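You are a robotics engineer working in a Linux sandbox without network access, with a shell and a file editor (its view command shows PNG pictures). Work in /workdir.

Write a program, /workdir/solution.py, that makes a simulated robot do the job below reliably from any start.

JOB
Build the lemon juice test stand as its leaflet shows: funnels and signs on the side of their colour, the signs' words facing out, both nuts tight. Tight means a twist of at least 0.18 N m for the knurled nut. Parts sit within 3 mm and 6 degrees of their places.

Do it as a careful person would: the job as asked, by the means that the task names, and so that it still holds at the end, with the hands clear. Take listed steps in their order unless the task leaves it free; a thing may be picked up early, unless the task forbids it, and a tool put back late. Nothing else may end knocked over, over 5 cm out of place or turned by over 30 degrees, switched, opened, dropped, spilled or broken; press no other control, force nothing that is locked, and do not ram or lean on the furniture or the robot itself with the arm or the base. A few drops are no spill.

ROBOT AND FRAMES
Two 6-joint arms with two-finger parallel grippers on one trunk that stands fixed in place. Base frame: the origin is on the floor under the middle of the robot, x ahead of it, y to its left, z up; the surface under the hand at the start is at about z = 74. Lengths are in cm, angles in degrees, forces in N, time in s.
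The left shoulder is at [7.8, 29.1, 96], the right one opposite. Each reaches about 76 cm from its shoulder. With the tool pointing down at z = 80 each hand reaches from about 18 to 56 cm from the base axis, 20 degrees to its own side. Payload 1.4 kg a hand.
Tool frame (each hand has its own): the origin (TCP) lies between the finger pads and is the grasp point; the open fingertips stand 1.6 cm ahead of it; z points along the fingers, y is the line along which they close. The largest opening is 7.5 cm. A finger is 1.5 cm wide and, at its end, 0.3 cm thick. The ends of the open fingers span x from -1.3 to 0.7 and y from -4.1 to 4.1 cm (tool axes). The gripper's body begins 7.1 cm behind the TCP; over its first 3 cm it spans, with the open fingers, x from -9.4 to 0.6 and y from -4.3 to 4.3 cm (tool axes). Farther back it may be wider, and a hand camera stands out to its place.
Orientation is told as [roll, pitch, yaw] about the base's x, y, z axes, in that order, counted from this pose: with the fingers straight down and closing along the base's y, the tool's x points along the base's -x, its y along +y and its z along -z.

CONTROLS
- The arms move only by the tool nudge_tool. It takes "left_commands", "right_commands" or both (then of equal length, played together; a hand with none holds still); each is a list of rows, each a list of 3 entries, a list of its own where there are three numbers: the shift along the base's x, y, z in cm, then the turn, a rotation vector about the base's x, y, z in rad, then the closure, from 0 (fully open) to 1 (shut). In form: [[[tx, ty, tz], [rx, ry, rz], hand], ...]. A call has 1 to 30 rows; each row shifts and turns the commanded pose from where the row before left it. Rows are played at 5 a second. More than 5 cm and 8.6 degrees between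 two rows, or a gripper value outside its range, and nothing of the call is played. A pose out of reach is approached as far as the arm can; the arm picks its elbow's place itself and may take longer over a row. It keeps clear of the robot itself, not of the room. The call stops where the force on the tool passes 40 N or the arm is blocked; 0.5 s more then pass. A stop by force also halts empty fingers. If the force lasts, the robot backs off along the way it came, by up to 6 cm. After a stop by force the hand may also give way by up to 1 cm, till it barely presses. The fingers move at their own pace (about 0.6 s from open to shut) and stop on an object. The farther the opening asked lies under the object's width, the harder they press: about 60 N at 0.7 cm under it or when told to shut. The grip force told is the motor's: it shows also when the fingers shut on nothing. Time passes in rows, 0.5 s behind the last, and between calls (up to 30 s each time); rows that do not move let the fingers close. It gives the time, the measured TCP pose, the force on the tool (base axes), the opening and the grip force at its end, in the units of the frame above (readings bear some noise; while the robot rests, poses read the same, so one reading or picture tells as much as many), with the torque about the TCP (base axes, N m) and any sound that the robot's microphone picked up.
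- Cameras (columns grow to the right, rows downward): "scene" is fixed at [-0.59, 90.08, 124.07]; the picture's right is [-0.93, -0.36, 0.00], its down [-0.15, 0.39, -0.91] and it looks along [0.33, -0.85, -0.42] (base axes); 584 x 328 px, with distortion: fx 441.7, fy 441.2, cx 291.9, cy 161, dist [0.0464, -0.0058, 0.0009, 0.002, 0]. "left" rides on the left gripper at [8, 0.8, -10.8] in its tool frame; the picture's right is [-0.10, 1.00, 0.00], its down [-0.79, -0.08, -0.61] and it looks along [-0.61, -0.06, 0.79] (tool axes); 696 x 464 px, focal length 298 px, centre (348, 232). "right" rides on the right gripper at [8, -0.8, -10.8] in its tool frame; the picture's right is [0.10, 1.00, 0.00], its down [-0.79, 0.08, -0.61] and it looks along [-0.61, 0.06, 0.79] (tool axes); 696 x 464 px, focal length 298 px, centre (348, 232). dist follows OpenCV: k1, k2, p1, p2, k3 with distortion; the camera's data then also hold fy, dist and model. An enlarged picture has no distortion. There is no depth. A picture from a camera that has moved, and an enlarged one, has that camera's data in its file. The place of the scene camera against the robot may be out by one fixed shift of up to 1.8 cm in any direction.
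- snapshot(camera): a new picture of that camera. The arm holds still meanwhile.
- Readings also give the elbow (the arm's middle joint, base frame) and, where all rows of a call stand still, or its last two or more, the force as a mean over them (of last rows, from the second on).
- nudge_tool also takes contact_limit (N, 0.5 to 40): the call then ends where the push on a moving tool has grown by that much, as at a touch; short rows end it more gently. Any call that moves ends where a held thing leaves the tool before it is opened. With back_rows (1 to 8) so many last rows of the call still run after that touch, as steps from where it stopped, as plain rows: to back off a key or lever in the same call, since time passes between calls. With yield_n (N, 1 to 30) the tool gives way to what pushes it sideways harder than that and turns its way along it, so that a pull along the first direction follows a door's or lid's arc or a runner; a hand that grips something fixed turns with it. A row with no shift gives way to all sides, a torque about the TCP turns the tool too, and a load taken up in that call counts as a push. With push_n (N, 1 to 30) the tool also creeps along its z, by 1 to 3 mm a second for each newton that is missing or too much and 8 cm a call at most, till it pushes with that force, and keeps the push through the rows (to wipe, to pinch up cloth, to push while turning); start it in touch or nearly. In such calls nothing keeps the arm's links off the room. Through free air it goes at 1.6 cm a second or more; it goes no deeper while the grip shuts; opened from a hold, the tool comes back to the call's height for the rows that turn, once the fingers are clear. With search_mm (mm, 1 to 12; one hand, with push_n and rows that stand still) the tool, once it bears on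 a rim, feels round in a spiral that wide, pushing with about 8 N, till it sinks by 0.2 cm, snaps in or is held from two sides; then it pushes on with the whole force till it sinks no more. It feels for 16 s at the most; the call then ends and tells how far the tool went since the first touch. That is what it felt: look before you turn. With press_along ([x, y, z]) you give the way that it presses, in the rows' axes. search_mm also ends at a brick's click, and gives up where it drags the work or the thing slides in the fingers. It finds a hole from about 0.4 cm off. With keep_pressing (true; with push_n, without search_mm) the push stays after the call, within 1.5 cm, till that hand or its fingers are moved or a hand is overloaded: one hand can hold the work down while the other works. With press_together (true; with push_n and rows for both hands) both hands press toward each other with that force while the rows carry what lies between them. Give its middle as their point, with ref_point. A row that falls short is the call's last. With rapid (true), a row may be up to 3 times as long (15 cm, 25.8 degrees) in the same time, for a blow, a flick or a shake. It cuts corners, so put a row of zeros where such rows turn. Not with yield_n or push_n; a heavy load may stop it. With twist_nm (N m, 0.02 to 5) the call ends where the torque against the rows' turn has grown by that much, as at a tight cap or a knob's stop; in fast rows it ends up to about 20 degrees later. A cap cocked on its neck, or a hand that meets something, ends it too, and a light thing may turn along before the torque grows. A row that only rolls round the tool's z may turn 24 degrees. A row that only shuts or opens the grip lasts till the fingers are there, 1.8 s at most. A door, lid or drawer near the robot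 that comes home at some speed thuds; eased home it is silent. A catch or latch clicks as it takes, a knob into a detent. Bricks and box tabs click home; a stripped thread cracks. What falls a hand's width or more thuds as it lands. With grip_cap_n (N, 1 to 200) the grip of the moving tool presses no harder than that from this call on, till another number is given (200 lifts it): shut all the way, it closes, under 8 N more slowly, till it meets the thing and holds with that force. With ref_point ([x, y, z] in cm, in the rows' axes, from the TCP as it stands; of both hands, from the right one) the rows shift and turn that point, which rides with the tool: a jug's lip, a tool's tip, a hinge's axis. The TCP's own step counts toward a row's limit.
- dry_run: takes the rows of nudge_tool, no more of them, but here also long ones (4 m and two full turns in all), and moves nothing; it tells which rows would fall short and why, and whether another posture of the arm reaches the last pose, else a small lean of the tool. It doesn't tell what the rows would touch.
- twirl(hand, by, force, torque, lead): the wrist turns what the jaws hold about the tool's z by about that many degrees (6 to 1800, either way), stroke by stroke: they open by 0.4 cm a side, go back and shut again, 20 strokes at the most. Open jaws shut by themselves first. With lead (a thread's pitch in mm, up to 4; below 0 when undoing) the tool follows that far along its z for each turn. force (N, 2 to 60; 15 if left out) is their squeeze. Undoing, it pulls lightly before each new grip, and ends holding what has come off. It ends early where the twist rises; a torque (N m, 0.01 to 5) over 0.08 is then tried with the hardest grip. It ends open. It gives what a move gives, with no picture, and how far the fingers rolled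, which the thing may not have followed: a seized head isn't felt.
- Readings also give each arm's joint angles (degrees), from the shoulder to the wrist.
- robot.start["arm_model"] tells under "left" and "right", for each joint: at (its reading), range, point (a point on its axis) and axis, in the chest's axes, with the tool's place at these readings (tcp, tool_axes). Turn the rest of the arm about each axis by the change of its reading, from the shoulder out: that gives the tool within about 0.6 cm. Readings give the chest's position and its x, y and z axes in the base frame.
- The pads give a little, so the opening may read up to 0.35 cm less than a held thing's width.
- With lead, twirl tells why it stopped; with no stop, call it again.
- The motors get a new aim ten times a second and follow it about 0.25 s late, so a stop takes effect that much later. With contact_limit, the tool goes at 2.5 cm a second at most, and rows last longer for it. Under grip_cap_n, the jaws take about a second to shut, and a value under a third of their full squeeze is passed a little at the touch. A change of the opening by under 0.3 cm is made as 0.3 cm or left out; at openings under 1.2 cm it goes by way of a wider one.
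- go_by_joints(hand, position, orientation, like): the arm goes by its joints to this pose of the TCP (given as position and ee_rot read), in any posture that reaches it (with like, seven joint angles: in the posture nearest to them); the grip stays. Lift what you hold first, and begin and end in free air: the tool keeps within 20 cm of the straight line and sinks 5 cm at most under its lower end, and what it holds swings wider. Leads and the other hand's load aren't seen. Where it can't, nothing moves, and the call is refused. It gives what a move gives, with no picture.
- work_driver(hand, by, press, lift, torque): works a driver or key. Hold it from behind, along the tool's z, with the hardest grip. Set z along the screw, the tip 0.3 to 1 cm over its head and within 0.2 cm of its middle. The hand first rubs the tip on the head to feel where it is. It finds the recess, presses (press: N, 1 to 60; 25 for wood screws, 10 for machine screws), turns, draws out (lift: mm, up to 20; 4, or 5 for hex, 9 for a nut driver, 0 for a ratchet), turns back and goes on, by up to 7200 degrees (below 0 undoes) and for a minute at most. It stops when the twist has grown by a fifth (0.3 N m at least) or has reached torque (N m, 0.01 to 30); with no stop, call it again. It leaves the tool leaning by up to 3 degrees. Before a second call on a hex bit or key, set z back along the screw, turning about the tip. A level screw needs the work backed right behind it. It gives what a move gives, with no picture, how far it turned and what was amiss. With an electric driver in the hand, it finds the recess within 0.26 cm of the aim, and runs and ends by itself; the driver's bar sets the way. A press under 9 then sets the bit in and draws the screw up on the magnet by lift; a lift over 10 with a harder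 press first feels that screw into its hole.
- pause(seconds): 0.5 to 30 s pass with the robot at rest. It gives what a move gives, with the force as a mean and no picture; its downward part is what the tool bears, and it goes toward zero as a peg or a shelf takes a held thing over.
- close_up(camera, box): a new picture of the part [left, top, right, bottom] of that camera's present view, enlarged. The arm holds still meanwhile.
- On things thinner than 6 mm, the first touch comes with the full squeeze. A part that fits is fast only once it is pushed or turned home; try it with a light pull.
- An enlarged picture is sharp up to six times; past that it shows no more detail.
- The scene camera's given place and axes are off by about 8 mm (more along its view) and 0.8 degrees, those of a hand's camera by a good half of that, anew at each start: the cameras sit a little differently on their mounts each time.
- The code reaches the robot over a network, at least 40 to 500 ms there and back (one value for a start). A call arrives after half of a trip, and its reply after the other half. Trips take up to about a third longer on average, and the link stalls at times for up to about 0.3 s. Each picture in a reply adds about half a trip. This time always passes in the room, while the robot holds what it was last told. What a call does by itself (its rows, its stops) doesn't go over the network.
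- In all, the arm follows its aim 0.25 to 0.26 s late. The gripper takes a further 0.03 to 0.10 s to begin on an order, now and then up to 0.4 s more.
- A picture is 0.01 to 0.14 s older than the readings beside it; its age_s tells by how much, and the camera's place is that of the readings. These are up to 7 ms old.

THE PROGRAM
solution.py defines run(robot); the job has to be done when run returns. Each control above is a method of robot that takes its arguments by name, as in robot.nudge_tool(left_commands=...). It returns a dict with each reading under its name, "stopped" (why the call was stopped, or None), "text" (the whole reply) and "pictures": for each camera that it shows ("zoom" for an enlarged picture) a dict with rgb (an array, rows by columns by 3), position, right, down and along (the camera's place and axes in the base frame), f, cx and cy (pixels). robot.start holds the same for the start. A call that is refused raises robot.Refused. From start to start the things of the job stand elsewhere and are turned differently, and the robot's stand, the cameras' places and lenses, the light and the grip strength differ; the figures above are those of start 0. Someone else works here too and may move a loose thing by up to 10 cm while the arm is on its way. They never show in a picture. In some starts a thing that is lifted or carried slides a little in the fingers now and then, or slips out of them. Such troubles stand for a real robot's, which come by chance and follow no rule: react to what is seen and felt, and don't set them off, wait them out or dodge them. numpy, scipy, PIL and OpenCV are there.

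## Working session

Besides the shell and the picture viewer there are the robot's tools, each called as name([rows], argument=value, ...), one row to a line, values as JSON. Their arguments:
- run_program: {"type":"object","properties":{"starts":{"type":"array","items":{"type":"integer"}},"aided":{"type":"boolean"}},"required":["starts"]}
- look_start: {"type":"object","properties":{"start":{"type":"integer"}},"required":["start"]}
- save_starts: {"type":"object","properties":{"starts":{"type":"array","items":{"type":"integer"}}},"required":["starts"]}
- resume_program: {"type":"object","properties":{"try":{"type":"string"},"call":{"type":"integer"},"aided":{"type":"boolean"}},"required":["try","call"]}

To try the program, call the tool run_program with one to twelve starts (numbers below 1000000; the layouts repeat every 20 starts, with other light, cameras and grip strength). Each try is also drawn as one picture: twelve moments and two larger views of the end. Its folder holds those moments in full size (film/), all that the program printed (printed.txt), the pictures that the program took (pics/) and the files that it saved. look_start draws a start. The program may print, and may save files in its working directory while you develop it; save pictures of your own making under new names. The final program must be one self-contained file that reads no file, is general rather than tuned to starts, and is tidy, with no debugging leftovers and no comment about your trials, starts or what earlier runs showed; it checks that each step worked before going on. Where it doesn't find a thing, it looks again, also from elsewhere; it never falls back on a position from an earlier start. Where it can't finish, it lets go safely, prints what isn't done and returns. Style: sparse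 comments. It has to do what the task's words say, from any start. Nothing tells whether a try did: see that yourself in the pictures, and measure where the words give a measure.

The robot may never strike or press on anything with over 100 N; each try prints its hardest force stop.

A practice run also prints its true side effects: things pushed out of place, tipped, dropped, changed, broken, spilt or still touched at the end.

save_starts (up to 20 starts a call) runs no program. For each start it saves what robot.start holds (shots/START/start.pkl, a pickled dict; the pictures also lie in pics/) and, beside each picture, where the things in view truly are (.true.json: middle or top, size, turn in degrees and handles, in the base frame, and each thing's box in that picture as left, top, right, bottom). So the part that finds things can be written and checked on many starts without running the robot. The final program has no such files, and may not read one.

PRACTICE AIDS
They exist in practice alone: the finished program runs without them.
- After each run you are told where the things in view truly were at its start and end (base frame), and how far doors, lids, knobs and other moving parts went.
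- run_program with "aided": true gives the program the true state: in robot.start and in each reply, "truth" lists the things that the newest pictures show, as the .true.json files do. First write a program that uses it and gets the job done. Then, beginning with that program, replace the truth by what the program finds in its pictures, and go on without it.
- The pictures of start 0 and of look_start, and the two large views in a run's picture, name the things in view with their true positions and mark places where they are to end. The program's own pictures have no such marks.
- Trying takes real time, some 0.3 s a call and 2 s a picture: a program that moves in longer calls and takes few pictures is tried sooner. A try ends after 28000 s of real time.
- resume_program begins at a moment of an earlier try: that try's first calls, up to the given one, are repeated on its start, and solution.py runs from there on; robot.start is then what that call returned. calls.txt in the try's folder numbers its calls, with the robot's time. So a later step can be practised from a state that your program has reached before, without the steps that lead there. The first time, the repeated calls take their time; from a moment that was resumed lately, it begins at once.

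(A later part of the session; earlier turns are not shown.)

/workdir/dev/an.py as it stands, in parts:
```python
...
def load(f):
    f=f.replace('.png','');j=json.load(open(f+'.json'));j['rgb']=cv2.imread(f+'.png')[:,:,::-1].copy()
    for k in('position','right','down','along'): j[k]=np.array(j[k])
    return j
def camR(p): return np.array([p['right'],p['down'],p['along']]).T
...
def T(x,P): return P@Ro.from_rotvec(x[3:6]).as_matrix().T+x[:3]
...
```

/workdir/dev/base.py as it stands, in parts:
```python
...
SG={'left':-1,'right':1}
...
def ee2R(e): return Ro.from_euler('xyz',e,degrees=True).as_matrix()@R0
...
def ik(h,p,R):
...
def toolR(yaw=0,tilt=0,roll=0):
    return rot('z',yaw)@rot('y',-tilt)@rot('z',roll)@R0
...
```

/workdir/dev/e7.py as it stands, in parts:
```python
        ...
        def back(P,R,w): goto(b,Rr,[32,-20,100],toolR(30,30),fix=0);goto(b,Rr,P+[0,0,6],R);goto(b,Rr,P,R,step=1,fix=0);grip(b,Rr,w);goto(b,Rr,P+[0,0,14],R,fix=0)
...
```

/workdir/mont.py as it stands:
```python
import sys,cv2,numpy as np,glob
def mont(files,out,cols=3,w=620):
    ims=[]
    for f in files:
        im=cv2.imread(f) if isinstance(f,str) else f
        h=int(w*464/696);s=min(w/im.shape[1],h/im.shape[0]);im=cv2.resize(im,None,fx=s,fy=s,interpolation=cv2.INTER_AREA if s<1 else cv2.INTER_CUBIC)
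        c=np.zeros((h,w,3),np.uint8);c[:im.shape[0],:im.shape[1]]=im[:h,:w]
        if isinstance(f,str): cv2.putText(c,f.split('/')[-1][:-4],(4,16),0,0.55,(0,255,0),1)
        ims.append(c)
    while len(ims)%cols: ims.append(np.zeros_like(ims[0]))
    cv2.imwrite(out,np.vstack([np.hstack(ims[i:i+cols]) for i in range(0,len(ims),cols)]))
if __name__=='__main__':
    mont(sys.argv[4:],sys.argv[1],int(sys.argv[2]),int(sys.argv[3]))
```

```bash
cd /workdir
cat > /tmp/t1.py <<'EOF'
import sys;sys.path.insert(0,'/workdir/dev')
from base import *
def ok(h,p,R):
    q=ik(h,np.array(p,float),R)
    return q is not None and q[3]>32 and abs(q[4])<84 and abs(q[6])<114 and 6<q[5]<174 and q[1]<110
def mint(h,p,yaw):
    for t in range(0,70,2):
        if ok(h,p,toolR(yaw,t)) and ok(h,np.add(p,[0,0,3.5]),toolR(yaw,t)): return t
    return -1
for X in (38,42,45,48,51,54,58,63.7):
    Y=4
    s='X %4.1f '%X
    for nm,h,dy,dx,z in(('signL','left',10.8,-4.2,79.5),('signRbyL','left',-10.8,-4.2,79.5),('signR','right',-10.8,-4.2,79.5),('glassRbyL','left',-5.2,1,82),('postRbyL','left',-12.5,1,85),('postR','right',-12.5,1,85),('nutL','left',12.5,1,89),('nutR','right',-12.5,1,89),('funR','right',-5.2,-4,91.5),('funLbyR','right',5.2,-4,91.5),('coneR','right',-5.2,1,95),('coneLbyR','right',5.2,1,95)):
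        p=[X+dx,Y+dy,z];rad=np.degrees(np.arctan2(p[1]+30*SG[h],p[0]-6))
        s+='%s %d/%d '%(nm,mint(h,p,0),mint(h,p,rad))
    print(s,'bridge',[[mint(h,[X+1,Y,88.5],yw) for yw in (90,-90)] for h in SG])
EOF
python3 /tmp/t1.py
```

```text
X 38.0 signL 0/0 signRbyL 0/0 signR 0/0 glassRbyL 0/0 postRbyL 14/12 postR 0/0 nutL 0/0 nutR 0/0 funR 0/0 funLbyR 16/14 coneR 12/10 coneLbyR 32/24  bridge [[-1, 0], [8, -1]]
X 42.0 signL 0/0 signRbyL 0/4 signR 0/0 glassRbyL 4/6 postRbyL 22/20 postR 0/0 nutL 0/0 nutR 0/2 funR 4/4 funLbyR 24/18 coneR 18/16 coneLbyR 38/30  bridge [[-1, 2], [16, -1]]
X 45.0 signL 0/0 signRbyL 8/8 signR 0/0 glassRbyL 10/10 postRbyL 28/24 postR 0/0 nutL 0/0 nutR 4/6 funR 8/8 funLbyR 30/24 coneR 22/20 coneLbyR 44/34  bridge [[-1, 8], [24, -1]]
X 48.0 signL 0/0 signRbyL 14/14 signR 0/0 glassRbyL 18/16 postRbyL 34/28 postR 6/6 nutL 4/4 nutR 10/10 funR 12/12 funLbyR 34/28 coneR 28/26 coneLbyR 48/38  bridge [[-1, 18], [34, -1]]
X 51.0 signL 0/0 signRbyL 22/18 signR 0/0 glassRbyL 24/22 postRbyL 40/34 postR 14/14 nutL 10/10 nutR 18/16 funR 20/18 funLbyR 40/32 coneR 34/30 coneLbyR 54/44  bridge [[-1, 32], [44, -1]]
X 54.0 signL 0/0 signRbyL 28/24 signR 6/6 glassRbyL 30/28 postRbyL 46/40 postR 20/20 nutL 16/16 nutR 24/22 funR 26/24 funLbyR 46/36 coneR 40/36 coneLbyR 58/48  bridge [[-1, 46], [54, -1]]
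X 58.0 signL 8/8 signRbyL 36/32 signR 16/14 glassRbyL 40/36 postRbyL 56/46 postR 28/28 nutL 26/26 nutR 32/30 funR 34/30 funLbyR 52/44 coneR 48/44 coneLbyR 66/56  bridge [[-1, 66], [-1, -1]]
X 63.7 signL 20/20 signRbyL 50/42 signR 28/26 glassRbyL 52/48 postRbyL -1/58 postR 42/40 nutL 38/38 nutR 44/42 funR 46/42 funLbyR 64/54 coneR 58/54 coneLbyR -1/68  bridge [[-1, -1], [-1, -1]]
```

```bash
cd /workdir && df -h . | tail -1 && cat runs/004_start0/pics/009_zoom.json && cat dev/e4.py dev/g3.py && python3 - <<'EOF'
import sys;sys.path.insert(0,'dev')
from an import *
for i in (0,1,2,7):
    d=pickle.load(open(f'shots/{i}/start.pkl','rb'))
    for h in SG:
        p=d['pictures'][h];P=np.array(d[h+'_position']);R=ee2R(d[h+'_ee_rot'])
        print(i,h,(R.T@(p['position']-P)).round(3).tolist(),(R.T@camR(p)).T.round(4).tolist(),p['f'],p['cx'],p['cy'],d[h+'_position'],d[h+'_ee_rot'])
print({k:v for k,v in p.items() if k!='rgb'})
for i in range(20):
    d=pickle.load(open(f'shots/{i}/start.pkl','rb'));print(d['left_position'],d['right_position'],d['left_ee_rot'],d['right_ee_rot'],d['chest position'])
EOF
```

```text
/dev/vda        252G  2.0G   80G   3% /
{"position": [25.99, -21.48, 100.06], "right": [-0.0889, 0.996, 0.0057], "down": [0.7894, 0.067, 0.6102], "along": [0.6074, 0.0587, -0.7922], "f": 1087.5, "cx": 375.3, "cy": 514.4, "age_s": 0.021}def run(robot):
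    np.set_printoptions(precision=2,suppress=True,linewidth=200)
    b=Bot(robot)
    try:
        b.move('right',[25,-35,100],toolR())
        h='left';R=toolR(-20,30);P=np.array([46,14,84.])
        b.move(h,P,R,hold=2)
        say('A/B approach')
        for st in ():
          for k in range(10):
            p=P+[max(0,k-3)*.05,0,0]
            b.move(h,p+[0,0,2.5],R,step=1);b.move(h,p,R,step=st)
            say('   q err',(qmeas(b,h)-ik(h,p,R))[JJ])
        say('C dither')
        rng=np.random.default_rng(0)
        for per,n in((2,14),(4,28),(2,28)):
          for k in range(6):
            p=P+rng.uniform(-.3,.3,3);q=ik(h,p,R);A=np.array([1.,2.4,0,-1.8,-2.4,-1.8,1.8])
            playq(b,h,[q+A*(1-i/n*.8)*(1 if (i//(per//2))%2 else -1) for i in range(n)]+[q])
            say('   dither',per,n,(b.pose(h)[0]-p),(qmeas(b,h)-q)[JJ])
        say('D pulses')
        q=ik(h,P,R)
        for j in JJ:
            for a in np.array([1.2,1.6,2.,2.4])*(.5 if j==0 else 1):
                o=[]
                for s in (1,1,-1,-1):
                    q=qmeas(b,h);playq(b,h,[q,q+np.eye(7)[j]*a*s,q]);o.append((qmeas(b,h)-q)[j])
                say('   pulse',j,a,np.array(o))
    finally: b.save()
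from an import *
J=[0,1,3,4,5,6]
def prep(run,h):
    O=[o for o in pickle.load(open(run+'/fit.pkl','rb')) if o['h']==h]
    for o in O:
        q=ik(h,np.array(o['p']),ee2R(o['ee']))
        o['Q']=np.array(o['q']) if q is None or np.abs(q-o['q']).max()>.3 else q
        Rs=Ro.from_rotvec(o['x'][3:]).as_matrix()
        o['Rcs']=o['cR'].T@Rs;o['pcs']=o['cR'].T@(o['x'][:3]-o['cp'])
        p,R=fk(h,o['Q']);o['mp']=R.T@(o['cp']-p);o['mR']=R.T@o['cR']
    mp=np.mean([o['mp'] for o in O],0);mR=Ro.from_matrix([o['mR'] for o in O]).mean().as_matrix()
    return O,mp,mR
def torques(h,q):
    # gravity torque per joint from rough masses
    def U(q):
        s=SG[h];R=rot('z',s*q[0])@rot('y',q[1]);z=R@[0,0,26.4];u=1.4*z[2]/2
        R=R@rot('y',q[3]);d=R@[-6,0,24.5];u+=1.0*(z+d/2)[2];z=z+d
        R=R@rot('y',q[4]);d=R@[0,0,7.4];u+=.45*(z+d/2)[2];z=z+d
        R=R@rot('x',s*(q[5]-90))@rot('z',s*q[6]);u+=1.0*(z+R@[.5,0,6])[2]
        return u*.0981
    return np.array([(U(q+np.eye(7)[j]*.01)-U(q))/np.radians(.01) for j in J])
if __name__=='__main__':
 for run in sys.argv[1:]:
  for h in SG:
    O,mp,mR=prep(run,h)
    for o in O: o['tq']=torques(h,o['Q']);o['dq']=(ik(h,*o['cmd'])-o['Q'])[J]
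    def mk(mode):
      def res(x):
        out=[]
        for o in O:
            q=o['Q'].copy();d=x[:6].copy()
            if 'g' in mode: d+=x[15:21]*o['tq']
            if 'b' in mode: d+=x[21:27]*np.tanh(o['tq']/.05)
            if 'd' in mode: d+=x[27:33]*o['dq']
            if 's' in mode: d+=x[33:39]*np.radians(q[J]-[0,20,90,60,90,0])
            q[J]+=d
            p,R=fk(h,q);cR=R@mR@Ro.from_rotvec(np.radians(x[9:12])).as_matrix();cp=p+R@(mp+x[6:9])
            ps=cp+cR@o['pcs'];Rs=cR@o['Rcs']
            out.append(np.r_[(ps-o['x0'][:3]-[x[12],x[13],0])*10,np.degrees(Ro.from_matrix(Rs@rot('z',np.degrees(o['x0'][5])+x[14]).T).as_rotvec())*4])
        return np.array(out)
      return res
    print(run,h,'raw',mk('')(np.zeros(39)).mean(0)/[1,1,1,4,4,4],mk('')(np.zeros(39)).std(0)/[1,1,1,4,4,4])
    for mode in('','g','gb','gd','gbds'):
        f=mk(mode)
        r=least_squares(lambda x:np.r_[f(x).ravel(),x[:12]*.3,x[12:14]*30,x[14]*3,x[15:]*.3],np.zeros(39),loss='soft_l1')
        x=r.x;print(' ',mode,'rms mm/deg',f(x).std(0)/[1,1,1,4,4,4],'off',x[:6],'cam',x[6:12])
        for k,c in zip('gbds',(15,21,27,33)):
            if k in mode: print('       ',k,x[c:c+6])
0 left [8.03, 0.762, -10.808] [[-0.0958, 0.9954, -0.0002], [-0.7865, -0.0759, -0.6128], [-0.61, -0.0585, 0.7902]] 298.4 348.0 232.0 [29.73, 15.13, 99.76] [-1.4, 0.1, -0.6]
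0 right [7.939, -0.734, -10.724] [[0.0981, 0.9952, -0.0002], [-0.7869, 0.0773, -0.6122], [-0.6093, 0.0603, 0.7907]] 298.4 348.0 232.0 [25.95, -7.67, 100.24] [1.2, 0.1, 1.1]
1 left [8.034, 0.74, -10.784] [[-0.0958, 0.9953, -0.0004], [-0.7871, -0.0761, -0.6121], [-0.6093, -0.0584, 0.7908]] 298.4 348.0 232.0 [32.19, 8.25, 96.06] [-0.8, -0.3, -1.2]
1 right [8.001, -0.694, -10.702] [[0.0977, 0.9952, -0.0013], [-0.7871, 0.0764, -0.6121], [-0.6089, 0.0609, 0.7908]] 298.4 348.0 232.0 [25.24, -9.89, 101.74] [1.3, -0.1, 1.1]
2 left [7.951, 0.808, -10.773] [[-0.0977, 0.9952, -0.0019], [-0.7867, -0.0784, -0.6124], [-0.6095, -0.0584, 0.7906]] 298.4 348.0 232.0 [21.27, 50.85, 97.87] [1.1, 0.1, 0.8]
2 right [7.981, -0.877, -10.735] [[0.0979, 0.9952, -0.0016], [-0.7865, 0.0765, -0.6128], [-0.6098, 0.0612, 0.7902]] 298.4 348.0 232.0 [26.98, -5.36, 95.85] [-0.3, -1.2, 0.9]
7 left [8.015, 0.764, -10.775] [[-0.0973, 0.9952, -0.0014], [-0.7863, -0.0777, -0.613], [-0.6101, -0.0585, 0.7902]] 298.4 348.0 232.0 [25.43, 47.67, 99.68] [0.5, -1.0, 0.7]
7 right [7.957, -0.718, -10.755] [[0.0965, 0.9954, -0.0007], [-0.7864, 0.0758, -0.613], [-0.61, 0.0598, 0.7901]] 298.4 348.0 232.0 [32.21, -7.92, 95.95] [1.3, 0.1, 1.0]
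{'position': array([ 24.29,  -9.02, 106.7 ]), 'right': array([-0.11,  0.99,  0.02]), 'down': array([0.79, 0.08, 0.61]), 'along': array([ 0.61,  0.09, -0.79]), 'f': 298.4, 'cx': 348.0, 'cy': 232.0, 'age_s': 0.028}
[29.73, 15.13, 99.76] [25.95, -7.67, 100.24] [-1.4, 0.1, -0.6] [1.2, 0.1, 1.1] [0.0, -0.01, 95.98]
[32.19, 8.25, 96.06] [25.24, -9.89, 101.74] [-0.8, -0.3, -1.2] [1.3, -0.1, 1.1] [0.01, -0.01, 96.0]
[21.27, 50.85, 97.87] [26.98, -5.36, 95.85] [1.1, 0.1, 0.8] [-0.3, -1.2, 0.9] [0.01, -0.0, 95.99]
[27.45, 44.99, 100.53] [34.21, -19.56, 96.01] [0.9, 0.6, 0.9] [1.0, -0.3, 0.7] [0.01, 0.0, 95.99]
[34.91, 18.82, 95.95] [30.8, -12.46, 95.91] [-0.4, -0.8, -0.4] [1.1, -0.3, 1.0] [-0.01, 0.01, 95.99]
[25.89, 46.36, 95.71] [26.29, -46.11, 95.81] [-0.2, 1.5, 0.6] [1.2, 1.5, -1.0] [0.0, -0.0, 95.99]
[27.32, 4.59, 98.16] [29.12, -16.23, 102.24] [0.0, -1.3, -0.6] [1.3, 0.0, 0.6] [-0.02, -0.0, 95.99]
[25.43, 47.67, 99.68] [32.21, -7.92, 95.95] [0.5, -1.0, 0.7] [1.3, 0.1, 1.0] [0.0, -0.01, 96.0]
[31.98, 23.72, 99.26] [28.28, -42.7, 98.03] [0.3, -0.9, -0.6] [-0.4, 1.6, -0.9] [-0.01, 0.0, 96.0]
[31.21, 24.62, 95.78] [26.22, -6.31, 98.18] [0.6, -0.5, -0.4] [1.4, 0.3, 0.9] [-0.0, 0.01, 96.02]
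[33.39, 34.83, 95.93] [26.97, 0.54, 96.06] [1.4, -0.7, -1.4] [1.3, 0.4, 1.2] [0.01, 0.0, 95.99]
[26.77, 45.18, 101.14] [30.26, -13.85, 96.01] [0.4, 1.3, 1.0] [1.3, -0.2, 0.9] [0.01, 0.01, 95.99]
[26.01, 46.18, 99.15] [31.91, -9.73, 95.97] [-0.1, 0.6, 0.7] [0.4, -0.7, 1.0] [-0.01, -0.0, 96.0]
[23.8, 48.65, 95.79] [26.13, -8.41, 102.04] [-0.4, 1.7, 0.7] [0.4, -1.0, 1.0] [0.01, -0.01, 96.0]
[31.15, 12.25, 95.91] [32.32, -9.0, 95.92] [0.0, -0.7, -0.8] [-0.1, -1.2, 0.9] [0.02, 0.01, 95.99]
[30.43, 13.33, 96.06] [31.04, -11.76, 99.18] [-1.1, -0.2, -0.9] [1.1, 0.0, 1.1] [0.02, -0.01, 96.0]
[21.32, 50.84, 95.78] [26.93, -6.07, 99.48] [1.2, 0.1, 0.8] [-0.3, -1.4, 0.7] [-0.0, 0.01, 96.01]
[33.0, 22.39, 95.89] [31.46, -11.58, 95.97] [0.6, -1.0, -0.6] [0.3, -1.1, 0.9] [-0.01, -0.01, 96.01]
[34.86, 18.98, 95.92] [31.13, -11.45, 95.97] [-0.2, -0.8, -0.5] [0.7, -0.1, 1.0] [-0.01, 0.01, 96.0]
[21.63, 50.54, 95.7] [29.12, -41.01, 95.56] [0.8, -0.2, 1.0] [-0.3, 2.0, -0.7] [-0.01, 0.01, 96.01]
```

```bash
mkdir -p /workdir/src && cd /workdir && cat > src/a_geom.py <<'EOF'
"""Builds the lemon juice test stand with two soft arms and their hand cameras.

Lengths are in cm and angles in degrees; poses are 4x4 matrices in the base frame.
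"""
import itertools

import cv2
import numpy as np
from scipy import ndimage
from scipy.optimize import least_squares
from scipy.spatial import ConvexHull
from scipy.spatial.transform import Rotation

TABLE = 74.0
X, Y, Z = 0, 1, 2


class Trouble(Exception):
    """A step did not work out."""


# ---------------------------------------------------------------- geometry

def turn(axis, angle):
    a = np.radians(np.asarray(angle, float))
    T = np.tile(np.eye(4), a.shape + (1, 1))
    i, j = (axis + 1) % 3, (axis + 2) % 3
    T[..., i, i] = T[..., j, j] = np.cos(a)
    T[..., j, i], T[..., i, j] = np.sin(a), -np.sin(a)
    return T


def shift(x=0.0, y=0.0, z=0.0):
    p = np.stack(np.broadcast_arrays(x, y, z), -1)
    T = np.tile(np.eye(4), p.shape[:-1] + (1, 1))
    T[..., :3, 3] = p
    return T


def standing(x, y, z=TABLE, yaw=0.0):
    return shift(x, y, z) @ turn(Z, yaw)


def inv(T):
    return np.linalg.inv(T)


def apply(T, points):
    return np.asarray(points, float) @ np.swapaxes(T[..., :3, :3], -1, -2) + (
        T[:3, 3] if T.ndim == 2 else T[..., None, :3, 3])


def moved(T, step):
    """T shifted by step[:3] and turned about its own origin by step[3:], in base axes."""
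    step = np.asarray(step, float)
    out = np.tile(T, step.shape[:-1] + (1, 1))
    out[..., :3, :3] = Rotation.from_rotvec(np.radians(step[..., 3:])).as_matrix() @ T[:3, :3]
    out[..., :3, 3] += step[..., :3]
    return out


def step_to(A, B):
    spin = Rotation.from_matrix(B[..., :3, :3] @ np.swapaxes(A[..., :3, :3], -1, -2))
    return np.concatenate([B[..., :3, 3] - A[..., :3, 3], np.degrees(spin.as_rotvec())], -1)


def norm(v):
    return np.linalg.norm(v, axis=-1)


def wrap(angle, period=360.0):
    return (angle + period / 2) % period - period / 2


def yaw_of(T):
    return np.degrees(np.arctan2(T[..., 1, 0], T[..., 0, 0]))


def lean_of(T):
    return np.degrees(np.arccos(np.clip(T[..., 2, 2], -1, 1)))


def upright(T):
    return standing(*T[:3, 3], yaw_of(T))


def pointing(heading, tilt):
    """Tool pointing down, its tip swung forward by tilt along the heading."""
    return turn(Z, heading) @ turn(Y, 180 - np.asarray(tilt, float))


def ring(r, z, n=16, x=0.0, y=0.0):
    a = np.linspace(0, 2 * np.pi, n, endpoint=False)
    return np.stack([x + r * np.cos(a), y + r * np.sin(a), np.full(n, float(z))], 1)


class Solid:
    """A convex body, for hiding things from a camera and for keeping clear of."""

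    def __init__(self, corners):
        self.corners = np.asarray(corners, float)
        hull = ConvexHull(self.corners)
        self.planes = np.unique(hull.equations.round(4), axis=0)
        self.middle = self.corners.mean(0)
        self.radius = norm(self.corners - self.middle).max()

    def distance(self, points):
        return (points @ self.planes[:, :3].T + self.planes[:, 3]).max(-1)

    def hides(self, eye, points, slack):
        at_eye = self.planes[:, :3] @ eye + self.planes[:, 3] - slack
        rate = (points - eye) @ self.planes[:, :3].T
        t = -at_eye / np.where(np.abs(rate) < 1e-9, 1e-9, rate)
        enter = np.where(rate < 0, t, 0).max(-1)
        leave = np.where(rate >= 0, t, 1).min(-1)
        return enter < np.minimum(leave, 1)

    def skin(self, spacing):
        low, high = self.corners.min(0), self.corners.max(0)
        axes = [np.linspace(a, b, int((b - a) / spacing) + 2) for a, b in zip(low, high)]
        grid = np.stack(np.meshgrid(*axes), -1).reshape(-1, 3)
        d = self.distance(grid)
        return np.concatenate([grid[(d < 1e-3) & (d > -0.6 * spacing)], self.corners])


def block(xs, ys, zs):
    return Solid(list(itertools.product(xs, ys, zs)))


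def drum(*profile):
    return Solid(np.concatenate([ring(r, z) for r, z in profile]))


EOF
cat > src/b_arm.py <<'EOF'
# ---------------------------------------------------------------- the arms

JOINT_LOW = np.array([-140, -85, 5, -87, -87, -117.0])
JOINT_HIGH = np.array([140, 115, 172, 87, 87, 117.0])
UPPER_ARM, FOREARM, FOREARM_BEND = 26.4, np.hypot(6, 24.5), np.degrees(np.arctan2(6, 24.5))
WRIST_TO_TCP = shift(4.4, 0, 16.63)
FULL_OPENING = 7.5
FRICTION = np.array([0.35, 1.25, 0.9, 1.05, 1.0, 0.9])
BACKLASH = np.array([0.45, 0.06, 0.06, 0.06, 0.06, 0.06])


def chain(side, q):
    """Frames of the elbow, the pitch joint, the wrist and the tool."""
    q = np.moveaxis(np.asarray(q, float), -1, 0)
    elbow = shift(6, 30 * side, 96) @ turn(Z, q[0]) @ shift(2) @ turn(Y, q[1]) @ shift(z=UPPER_ARM)
    pitch = elbow @ turn(Y, q[2]) @ shift(-6, 0, 24.5)
    wrist = pitch @ turn(Y, q[3]) @ shift(z=7.4) @ turn(X, q[4])
    return elbow, pitch, wrist, wrist @ turn(Z, q[5]) @ WRIST_TO_TCP


def forward(side, q):
    return chain(side, q)[-1]


def inverse(side, T):
    """Joint angles for a tool pose; NaN where it is out of reach."""
    w = (T @ inv(WRIST_TO_TCP))[..., :3, 3] - [6, 30 * side, 96]
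    swing = np.degrees(np.arctan2(w[..., 1], w[..., 0]))
    M = turn(Z, -swing) @ T
    pitch = np.degrees(np.arctan2(M[..., 0, 2], M[..., 2, 2])) % 360
    lean = np.degrees(np.arcsin(np.clip(-M[..., 1, 2], -1, 1)))
    roll = yaw_of(turn(X, -lean) @ turn(Y, -pitch) @ M)
    x = np.hypot(w[..., 0], w[..., 1]) - 2 - 7.4 * np.sin(np.radians(pitch))
    z = w[..., 2] - 7.4 * np.cos(np.radians(pitch))
    c = (x * x + z * z - UPPER_ARM ** 2 - FOREARM ** 2) / (2 * UPPER_ARM * FOREARM)
    e = np.arccos(np.where(np.abs(c) <= 1, c, np.nan))
    shoulder = np.degrees(np.arctan2(x, z) - np.arctan2(FOREARM * np.sin(e), UPPER_ARM + FOREARM * np.cos(e)))
    elbow = np.degrees(e) + FOREARM_BEND
    return np.stack([swing, shoulder, elbow, pitch - shoulder - elbow, lean, roll], -1)


def jacobian(side, q):
    return step_to(forward(side, q), forward(side, q + 0.01 * np.eye(6))).T / 0.01


def leeway(q):
    """Degrees left to the nearest joint limit, or to the stretched elbow."""
    room = np.minimum(q - JOINT_LOW, JOINT_HIGH - q).min(-1)
    return np.nan_to_num(np.minimum(room, (q[..., 2] - FOREARM_BEND - 6) / 2), nan=-99.0)


def eased(n):
    t = np.arange(1, n + 1) / n
    return t * t * (3 - 2 * t)


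class Arm:
    """One arm: its readings, its calibration and moves that allow for the joints' friction."""

    def __init__(self, robot, name):
        self.robot, self.name = robot, name
        self.side = s = 1 if name == "left" else -1
        self.mount = shift(8.0, 0.77 * s, -10.77)
        axes = [[-0.0972 * s, 0.9953, -0.001], [-0.7866, -0.077 * s, -0.6126], [-0.6098, -0.0596 * s, 0.7903]]
        self.mount[:3, :3] = Rotation.from_matrix(np.transpose(axes)).as_matrix()
        self.errors = np.zeros(15)
        self.sag = np.zeros(6)
        self.friction = FRICTION.copy()
        self.load = None
        self.read(robot.start)
        self.command = self.q.copy()
        self.opening = FULL_OPENING

    def read(self, reply):
        """Joint angles, sharpened by the finer reading of the tool's place."""
        j, s = reply[self.name + "_joint angles"], -self.side
        q = np.array([s * j[0], j[1], j[3], j[4], s * (j[5] - 90), s * j[6]])
        T = shift(*reply[self.name + "_position"])
        T[:3, :3] = Rotation.from_euler("xyz", reply[self.name + "_ee_rot"], degrees=True).as_matrix()
        weight = 1 / np.array([0.012] * 3 + [0.04] * 3)
        A = np.vstack([jacobian(self.side, q) * weight[:, None], np.eye(6) / 0.035])
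        b = np.r_[step_to(forward(self.side, q), T @ turn(Y, 180)) * weight, np.zeros(6)]
        self.q = q + np.linalg.lstsq(A, b, rcond=None)[0]
        self.width = reply[self.name + "_grip_width"]

    def tool_at(self, q, errors=None):
        """errors: six joint offsets, the shift of the arm's foot, six for the camera's mount."""
        errors = self.errors if errors is None else errors
        return shift(*errors[6:9]) @ forward(self.side, q + errors[:6])

    def camera_mount(self, errors=None):
        return moved(self.mount, (self.errors if errors is None else errors)[9:])

    def joints(self, T):
        return inverse(self.side, shift(*-self.errors[6:9]) @ T) - self.errors[:6]

    @property
    def posture(self):
        return self.q - BACKLASH * np.clip(self.command - self.sag - self.q, -FRICTION, FRICTION)

    @property
    def tool(self):
        return self.tool_at(self.posture)

    def rows(self, commands):
        commands = np.vstack([self.command, commands])
        commands[1:] = np.clip(commands[1:], JOINT_LOW, JOINT_HIGH)
        commands[1:, 2] = np.maximum(commands[1:, 2], FOREARM_BEND + 2)
        T = forward(self.side, commands)
        self.command = commands[-1]
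        closure = float(np.clip(1 - self.opening / FULL_OPENING, 0, 1))
        return [[d[:3].tolist(), np.radians(d[3:]).tolist(), closure] for d in step_to(T[:-1], T[1:])]

    def send(self, commands, **options):
        return send({self: commands}, **options)

    def with_lead(self, path):
        """Commands that run ahead of each joint by as much as its friction holds it back."""
        commands, last, way = [], self.q.copy(), np.zeros(6)
        lead = self.command - self.q
        for q in path:
            going = np.abs(q - last) > 0.12
            way = np.where(going, np.sign(q - last), way)
            last = np.where(going, q, last)
            lead = lead + np.clip(self.sag + way * self.friction - lead, -1.6, 1.6)
            commands.append(q + lead)
        self.way = way
        return np.array(commands)

    def learn(self, travelled):
        clear = np.abs(travelled) > 0.6
        miss = np.clip(self.command - self.q - self.way * self.friction - self.sag, -1.5, 1.5) * clear
        self.sag += 0.5 * miss
        self.friction = np.clip(self.friction + 0.2 * miss * self.way, 0.6 * FRICTION, 1.5 * FRICTION)

    def timed(self, corners, speed):
        """Rows along a joint path, easing in and out; speed is the top step in cm a row."""
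        corners = np.vstack([self.q, corners])
        fine = np.concatenate([np.linspace(a, b, 6)[1:] for a, b in zip(corners[:-1], corners[1:])])
        fine = np.vstack([self.q, fine])
        T = forward(self.side, fine)
        d = step_to(T[:-1], T[1:])
        length = np.maximum.reduce([norm(d[:, :3]), 0.65 * norm(d[:, 3:]), 0.5 * np.abs(np.diff(fine, axis=0)).max(1)])
        s = np.r_[0, np.cumsum(length + 1e-6)]
        t = eased(int(1.5 * s[-1] / speed) + 3) * s[-1]
        return np.stack([np.interp(t, s, fine[:, j]) for j in range(6)], 1)

    def follow(self, corners, speed=3.2, free=True, **options):
        path = self.timed(corners, speed)
        before = path[max(0, len(path) - 5)] if len(path) > 5 else self.q.copy()
        reply = self.send(self.with_lead(path), **options)
        if free and not reply["stopped"]:
            self.learn(path[-1] - before)
        return reply

    def straight(self, A, B):
        d = step_to(A, B)
        n = int(max(norm(d[:3]), 0.3 * norm(d[3:])) / 1.0) + 1
        return self.joints(moved(A, np.linspace(0, 1, n + 1)[1:, None] * d))

    def line(self, T, speed=1.2, **options):
        path = self.straight(self.tool_at(self.q), T)
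        if not np.isfinite(path).all():
            raise Trouble("a pose is out of reach")
        return self.follow(path, speed, **options)

    def relax(self, rows=1):
        return self.send(np.tile(self.q + self.sag, (rows, 1)))

    def grip(self, opening, force=None):
        self.opening = opening
        options = {} if force is None else {"grip_cap_n": force}
        return self.send(np.tile(self.q + self.sag, (2, 1)), **options)


def send(commands, **options):
    """Plays joint commands on one arm or both; a stop leaves each arm commanded where it stands."""
    count = max(len(c) for c in commands.values())
    padded = {arm: np.vstack([c, np.tile(c[-1], (count - len(c), 1))]) for arm, c in commands.items()}
    robot = next(iter(commands)).robot
    for start in range(0, count, 30):
        rows = {arm.name + "_commands": arm.rows(c[start:start + 30]) for arm, c in padded.items()}
        reply = robot.nudge_tool(**rows, **options)
        for arm in commands:
            arm.read(reply)
            if reply["stopped"]:
                arm.command = arm.q.copy()
        if reply["stopped"]:
            break
    return reply


EOF
cat > dev/rec.py <<'EOF'
import pickle, time, base64, zlib, traceback
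np.set_printoptions(precision=2, suppress=True, linewidth=200)
_say=None
def say(*a):
    print(*a,file=open('say.txt','a'))
class Rec:
    def __init__(s,robot):
        s._r=robot;s.start=robot.start;s.Refused=robot.Refused;s.log=[('start',{},s.strip(robot.start))];s.t=0
    def strip(s,r):
        r=dict(r)
        if 'pictures' in r: r['pictures']={k:{a:b for a,b in p.items() if a!='rgb'} for k,p in r['pictures'].items()}
        return r
    def __getattr__(s,name):
        if name.startswith('__'): raise AttributeError(name)
        def f(**kw):
            r=getattr(s._r,name)(**kw);s.log.append((name,kw,s.strip(r)));s.t=r.get('time_s',s.t);s.last=r
            if r.get('stopped'): say('   STOP',len(s.log)-1,r['stopped'])
            for l in r.get('text','').split('\n'):
                if 'sound' in l or 'heard' in l: say('   SOUND',len(s.log)-1,l)
            return r
        return f
    def save(s): pickle.dump(s.log,open('log.pkl','wb'))
EOF
cat > dev/t1.py <<'EOF'
def run(robot):
    r=Rec(robot)
    try:
        L,R=Arm(r,'left'),Arm(r,'right')
        rng=np.random.default_rng(0)
        for A,y in((L,22),(R,-22)):
          other=R if A is L else L
          other.line(shift(28,35*other.side,100)@pointing(0,0),3)
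          T0=shift(44,y,93)@pointing(0,20)
          A.line(T0,3)
          for sp in(1.2,.5):
            E=[]
            for k in range(7):
              T=moved(T0,np.r_[rng.uniform(-2,2,2),0,0,0,0]);A.line(shift(z=3)@T,2);A.line(T,sp);E.append(np.r_[step_to(T,A.tool_at(A.q))[:3],A.q-A.joints(T)])
            say(A.name,sp,'\n',np.array(E),'sag',A.sag,'fr',A.friction)
          for mode in(0,1):
           for j in range(6):
            o=[]
            for a in (1.3,1.6,2.,2.5,3.):
              for s in (1,-1):
                q=A.q.copy();c=q+A.sag;e=np.eye(6)[j]*s*a*A.friction[j]
                if mode==0: A.send(np.array([c,c+e,c]))
                else: A.send(np.array([c,c+e,c+e,c]))
                o.append((A.q-q)[j])
            say('pulse',mode,j,np.array(o))
    finally: r.save()
EOF
cat src/a_geom.py src/b_arm.py dev/rec.py dev/t1.py > solution.py
```

```text
(no output)
```

run_program(starts=[5])

```text
start 5: the program ran to its end; ended at 462 s after 300 calls; force stops 0; side effects: none; picture: runs/016_start5/film.png
truly, at the start (base frame, cm): marble slab middle [58.4, -1.2, 75.1], turned -77.0 degrees; funnel bridge middle [42.0, 1.1, 74.6], turned -96.0 degrees; square post middle [68.4, 31.9, 81.4], turned -90.0 degrees; test glass middle [38.9, 27.7, 77.8], turned -57.0 degrees; blue sign middle [62.7, 23.9, 77.7], turned -90.0 degrees; blue funnel middle [69.5, -43.1, 76.7], turned 81.0 degrees; pip sieve middle [42.1, -44.9, 75.6], turned -159.0 degrees; reamer cone middle [38.9, -30.5, 76.7], turned 129.0 degrees; square post middle [68.5, 24.7, 81.4], turned -90.0 degrees; test glass middle [51.0, 35.8, 77.8], turned 174.0 degrees; red sign middle [62.6, 32.7, 77.7], turned -90.0 degrees; red funnel middle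 [61.9, -24.5, 76.7], turned -83.0 degrees; pip sieve middle [48.9, -25.7, 75.6], turned 3.0 degrees; reamer cone middle [54.1, -50.5, 76.7], turned -141.0 degrees; knurled nut middle [45.3, 22.8, 74.8], turned -81.0 degrees; knurled nut middle [33.7, 12.4, 74.8], turned -95.0 degrees
truly, at the end (base frame, cm): marble slab middle [58.4, -1.2, 75.1], turned -77.0 degrees; funnel bridge middle [42.0, 1.1, 74.6], turned -96.0 degrees; square post middle [68.4, 31.9, 81.4], turned -90.0 degrees; test glass middle [38.9, 27.7, 77.8], turned -57.0 degrees; blue sign middle [62.7, 23.9, 77.7], turned -90.0 degrees; blue funnel middle [69.5, -43.1, 76.7], turned 81.0 degrees; pip sieve middle [42.1, -44.9, 75.6], turned -159.0 degrees; reamer cone middle [38.9, -30.5, 76.7], turned 129.0 degrees; square post middle [68.5, 24.7, 81.4], turned -90.0 degrees; test glass middle [51.0, 35.8, 77.8], turned 174.0 degrees; red sign middle [62.6, 32.7, 77.7], turned -90.0 degrees; red funnel middle [61.9, -24.5, 76.7], turned -83.0 degrees; pip sieve middle [48.9, -25.7, 75.6], turned 3.0 degrees; reamer cone middle [54.1, -50.5, 76.7], turned -141.0 degrees; knurled nut middle [45.3, 22.8, 74.8], turned -81.0 degrees; knurled nut middle [33.7, 12.4, 74.8], turned -95.0 degrees
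```

```bash
cd /workdir && cat runs/016_start5/say.txt
```

```text
left 1.2 
 [[-0.15  0.07  0.17  0.11 -0.22 -0.13  0.58  0.11 -0.12]
 [ 0.01 -0.05  0.19 -0.03 -0.05 -0.37  0.4   0.08 -0.11]
 [-0.09 -0.07 -0.2  -0.21 -0.26  0.84 -0.75 -0.22 -0.1 ]
 [-0.08  0.08  0.04  0.07 -0.01 -0.12  0.36  0.01  0.24]
 [ 0.17 -0.06  0.15 -0.13  0.19 -0.58  0.22 -0.2   0.05]
 [ 0.01  0.01 -0.1   0.04 -0.06  0.34 -0.4   0.04 -0.03]
 [-0.05 -0.11  0.15 -0.16 -0.21 -0.04  0.13  0.02  0.05]] sag [-0.11 -0.1  -0.13 -0.07 -0.04  0.04] fr [0.39 1.44 0.98 1.13 1.05 0.72]
left 0.5 
 [[ 0.08 -0.12  0.07 -0.19  0.13 -0.32  0.12 -0.18 -0.15]
 [-0.14  0.02 -0.15 -0.14  0.05  0.22  0.07 -0.21  0.4 ]
 [ 0.03  0.    0.02  0.03  0.11 -0.21  0.17  0.05  0.08]
 [ 0.04 -0.14 -0.02 -0.23  0.08 -0.05 -0.12 -0.17 -0.31]
 [-0.02 -0.09 -0.02 -0.21  0.03 -0.01  0.   -0.17  0.01]
 [-0.1  -0.01 -0.21 -0.01  0.18  0.17  0.01  0.09 -0.04]
 [ 0.04 -0.07  0.05 -0.12 -0.07  0.01 -0.12 -0.06  0.12]] sag [-0.08 -0.22 -0.15  0.07 -0.06  0.01] fr [0.5  1.54 1.06 1.24 1.13 0.88]
pulse 0 0 [ 0.05 -0.03 -0.02  0.02  0.22 -0.02  0.23 -0.1   0.33 -0.18]
pulse 0 1 [ 0.02 -0.02  0.46 -0.02  0.37 -0.65  0.83 -0.99  0.98 -2.09]
pulse 0 2 [ 0.36 -0.01  0.21  0.02  0.33 -0.23  0.82 -0.99  1.38 -1.59]
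pulse 0 3 [ 0.17 -0.01  0.12 -0.19  0.5  -0.33  0.63 -0.69  0.68 -0.88]
pulse 0 4 [-0.05 -0.03 -0.01 -0.15  0.15 -0.19  0.41 -0.51  0.59 -0.66]
pulse 0 5 [ 0.01 -0.    0.22 -0.16  0.24 -0.33  0.62 -0.59  0.71 -0.62]
pulse 1 0 [ 0.    0.03  0.07 -0.12  0.29 -0.2   0.54 -0.4   0.4  -0.59]
pulse 1 1 [ 0.56 -0.14  0.54 -0.1   1.52 -1.    1.9  -2.11  2.1  -1.39]
pulse 1 2 [ 0.02 -1.03  0.4  -0.58  0.41 -0.46  0.95 -1.79  0.21 -0.93]
pulse 1 3 [ 0.64 -0.31  0.81 -0.13  0.89 -0.38  1.82 -1.11  1.43 -1.73]
pulse 1 4 [-0.   -0.3   0.12 -0.3   0.71 -0.82  0.6  -1.2   1.1  -1.31]
pulse 1 5 [ 0.24 -0.34  0.35 -0.34  0.59 -0.69  0.99 -0.82  1.12 -0.96]
right 1.2 
 [[ 0.04  0.15  0.07  0.17  0.33 -0.63  0.53 -0.02  0.06]
 [ 0.02  0.11  0.16  0.22 -0.05 -0.28  0.24  0.19  0.2 ]
 [ 0.1   0.01  0.12 -0.05  0.05 -0.32  0.13 -0.03  0.1 ]
 [-0.08  0.03 -0.17  0.16  0.02  0.36 -0.24  0.27  0.15]
 [-0.04  0.01  0.04 -0.01 -0.13  0.1  -0.01 -0.08  0.06]
 [-0.08  0.09  0.03  0.07 -0.03 -0.05  0.2  -0.17  0.05]
 [ 0.04 -0.07 -0.13 -0.12  0.25 -0.07 -0.02 -0.01  0.02]] sag [-0.14 -0.21 -0.17 -0.11 -0.09 -0.07] fr [0.34 1.59 1.32 1.57 0.98 0.82]
right 0.5 
 [[ 0.05 -0.03 -0.21 -0.06  0.21  0.2  -0.35 -0.04 -0.04]
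 [-0.11  0.08 -0.2   0.1  -0.04  0.49 -0.36 -0.1   0.19]
 [-0.06  0.14 -0.05  0.22 -0.07  0.22 -0.18  0.04  0.19]
 [ 0.05  0.02  0.01 -0.03  0.19 -0.28  0.19 -0.05  0.06]
 [-0.    0.14 -0.04  0.23  0.34 -0.42  0.4   0.13  0.23]
 [-0.07 -0.01 -0.17  0.05  0.03  0.32 -0.22  0.11 -0.  ]
 [ 0.07  0.29  0.02  0.34 -0.12  0.18 -0.47 -0.08  0.28]] sag [ 0.08 -0.34 -0.32  0.01  0.06  0.17] fr [0.42 1.63 1.1  1.21 0.97 0.88]
pulse 0 0 [0.03 0.09 0.22 0.02 0.18 0.03 0.25 0.18 0.52 0.17]
pulse 0 1 [ 0.08 -0.03  0.01 -0.29  0.4  -0.54  0.66 -1.85  1.24 -1.95]
pulse 0 2 [-0.07 -0.06  0.    0.01  0.06 -0.58  0.57 -0.9   1.56 -0.41]
pulse 0 3 [-0.   -0.    0.1   0.    0.1   0.    0.42 -0.41  0.84 -0.63]
pulse 0 4 [ 0.04 -0.04  0.1  -0.08  0.19 -0.19  0.61 -0.3   0.56 -0.48]
pulse 0 5 [ 0.12 -0.    0.23 -0.02  0.31 -0.03  0.52 -0.13  0.84 -0.4 ]
pulse 1 0 [ 0.21  0.09  0.21  0.08  0.26  0.14  0.62 -0.09  0.4  -0.5 ]
pulse 1 1 [ 0.17 -0.44  0.93 -1.17  1.23 -1.68  1.79 -1.77  1.6  -1.18]
pulse 1 2 [-0.02 -0.44  0.09 -0.86  0.19 -1.2   0.71 -1.92  1.02 -1.59]
pulse 1 3 [ 0.07 -0.11  0.    0.    0.82 -0.6   1.27 -0.7   1.24 -1.52]
pulse 1 4 [ 0.11 -0.11  0.52 -0.2   0.41 -0.42  0.92 -0.7   1.2  -1.12]
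pulse 1 5 [ 0.41 -0.    0.63 -0.07  0.74 -0.39  1.17 -0.68  1.2  -0.7 ]
```

```bash
cd /workdir && python3 mont.py v/a.png 4 480 runs/004_start0/pics/{009,013,016,020,023,027,030,035,039,042,046,049,053,056}_zoom.png $(ls runs/009_start0/pics/*zoom.png | tail -2)
```

```text
(no output)
```

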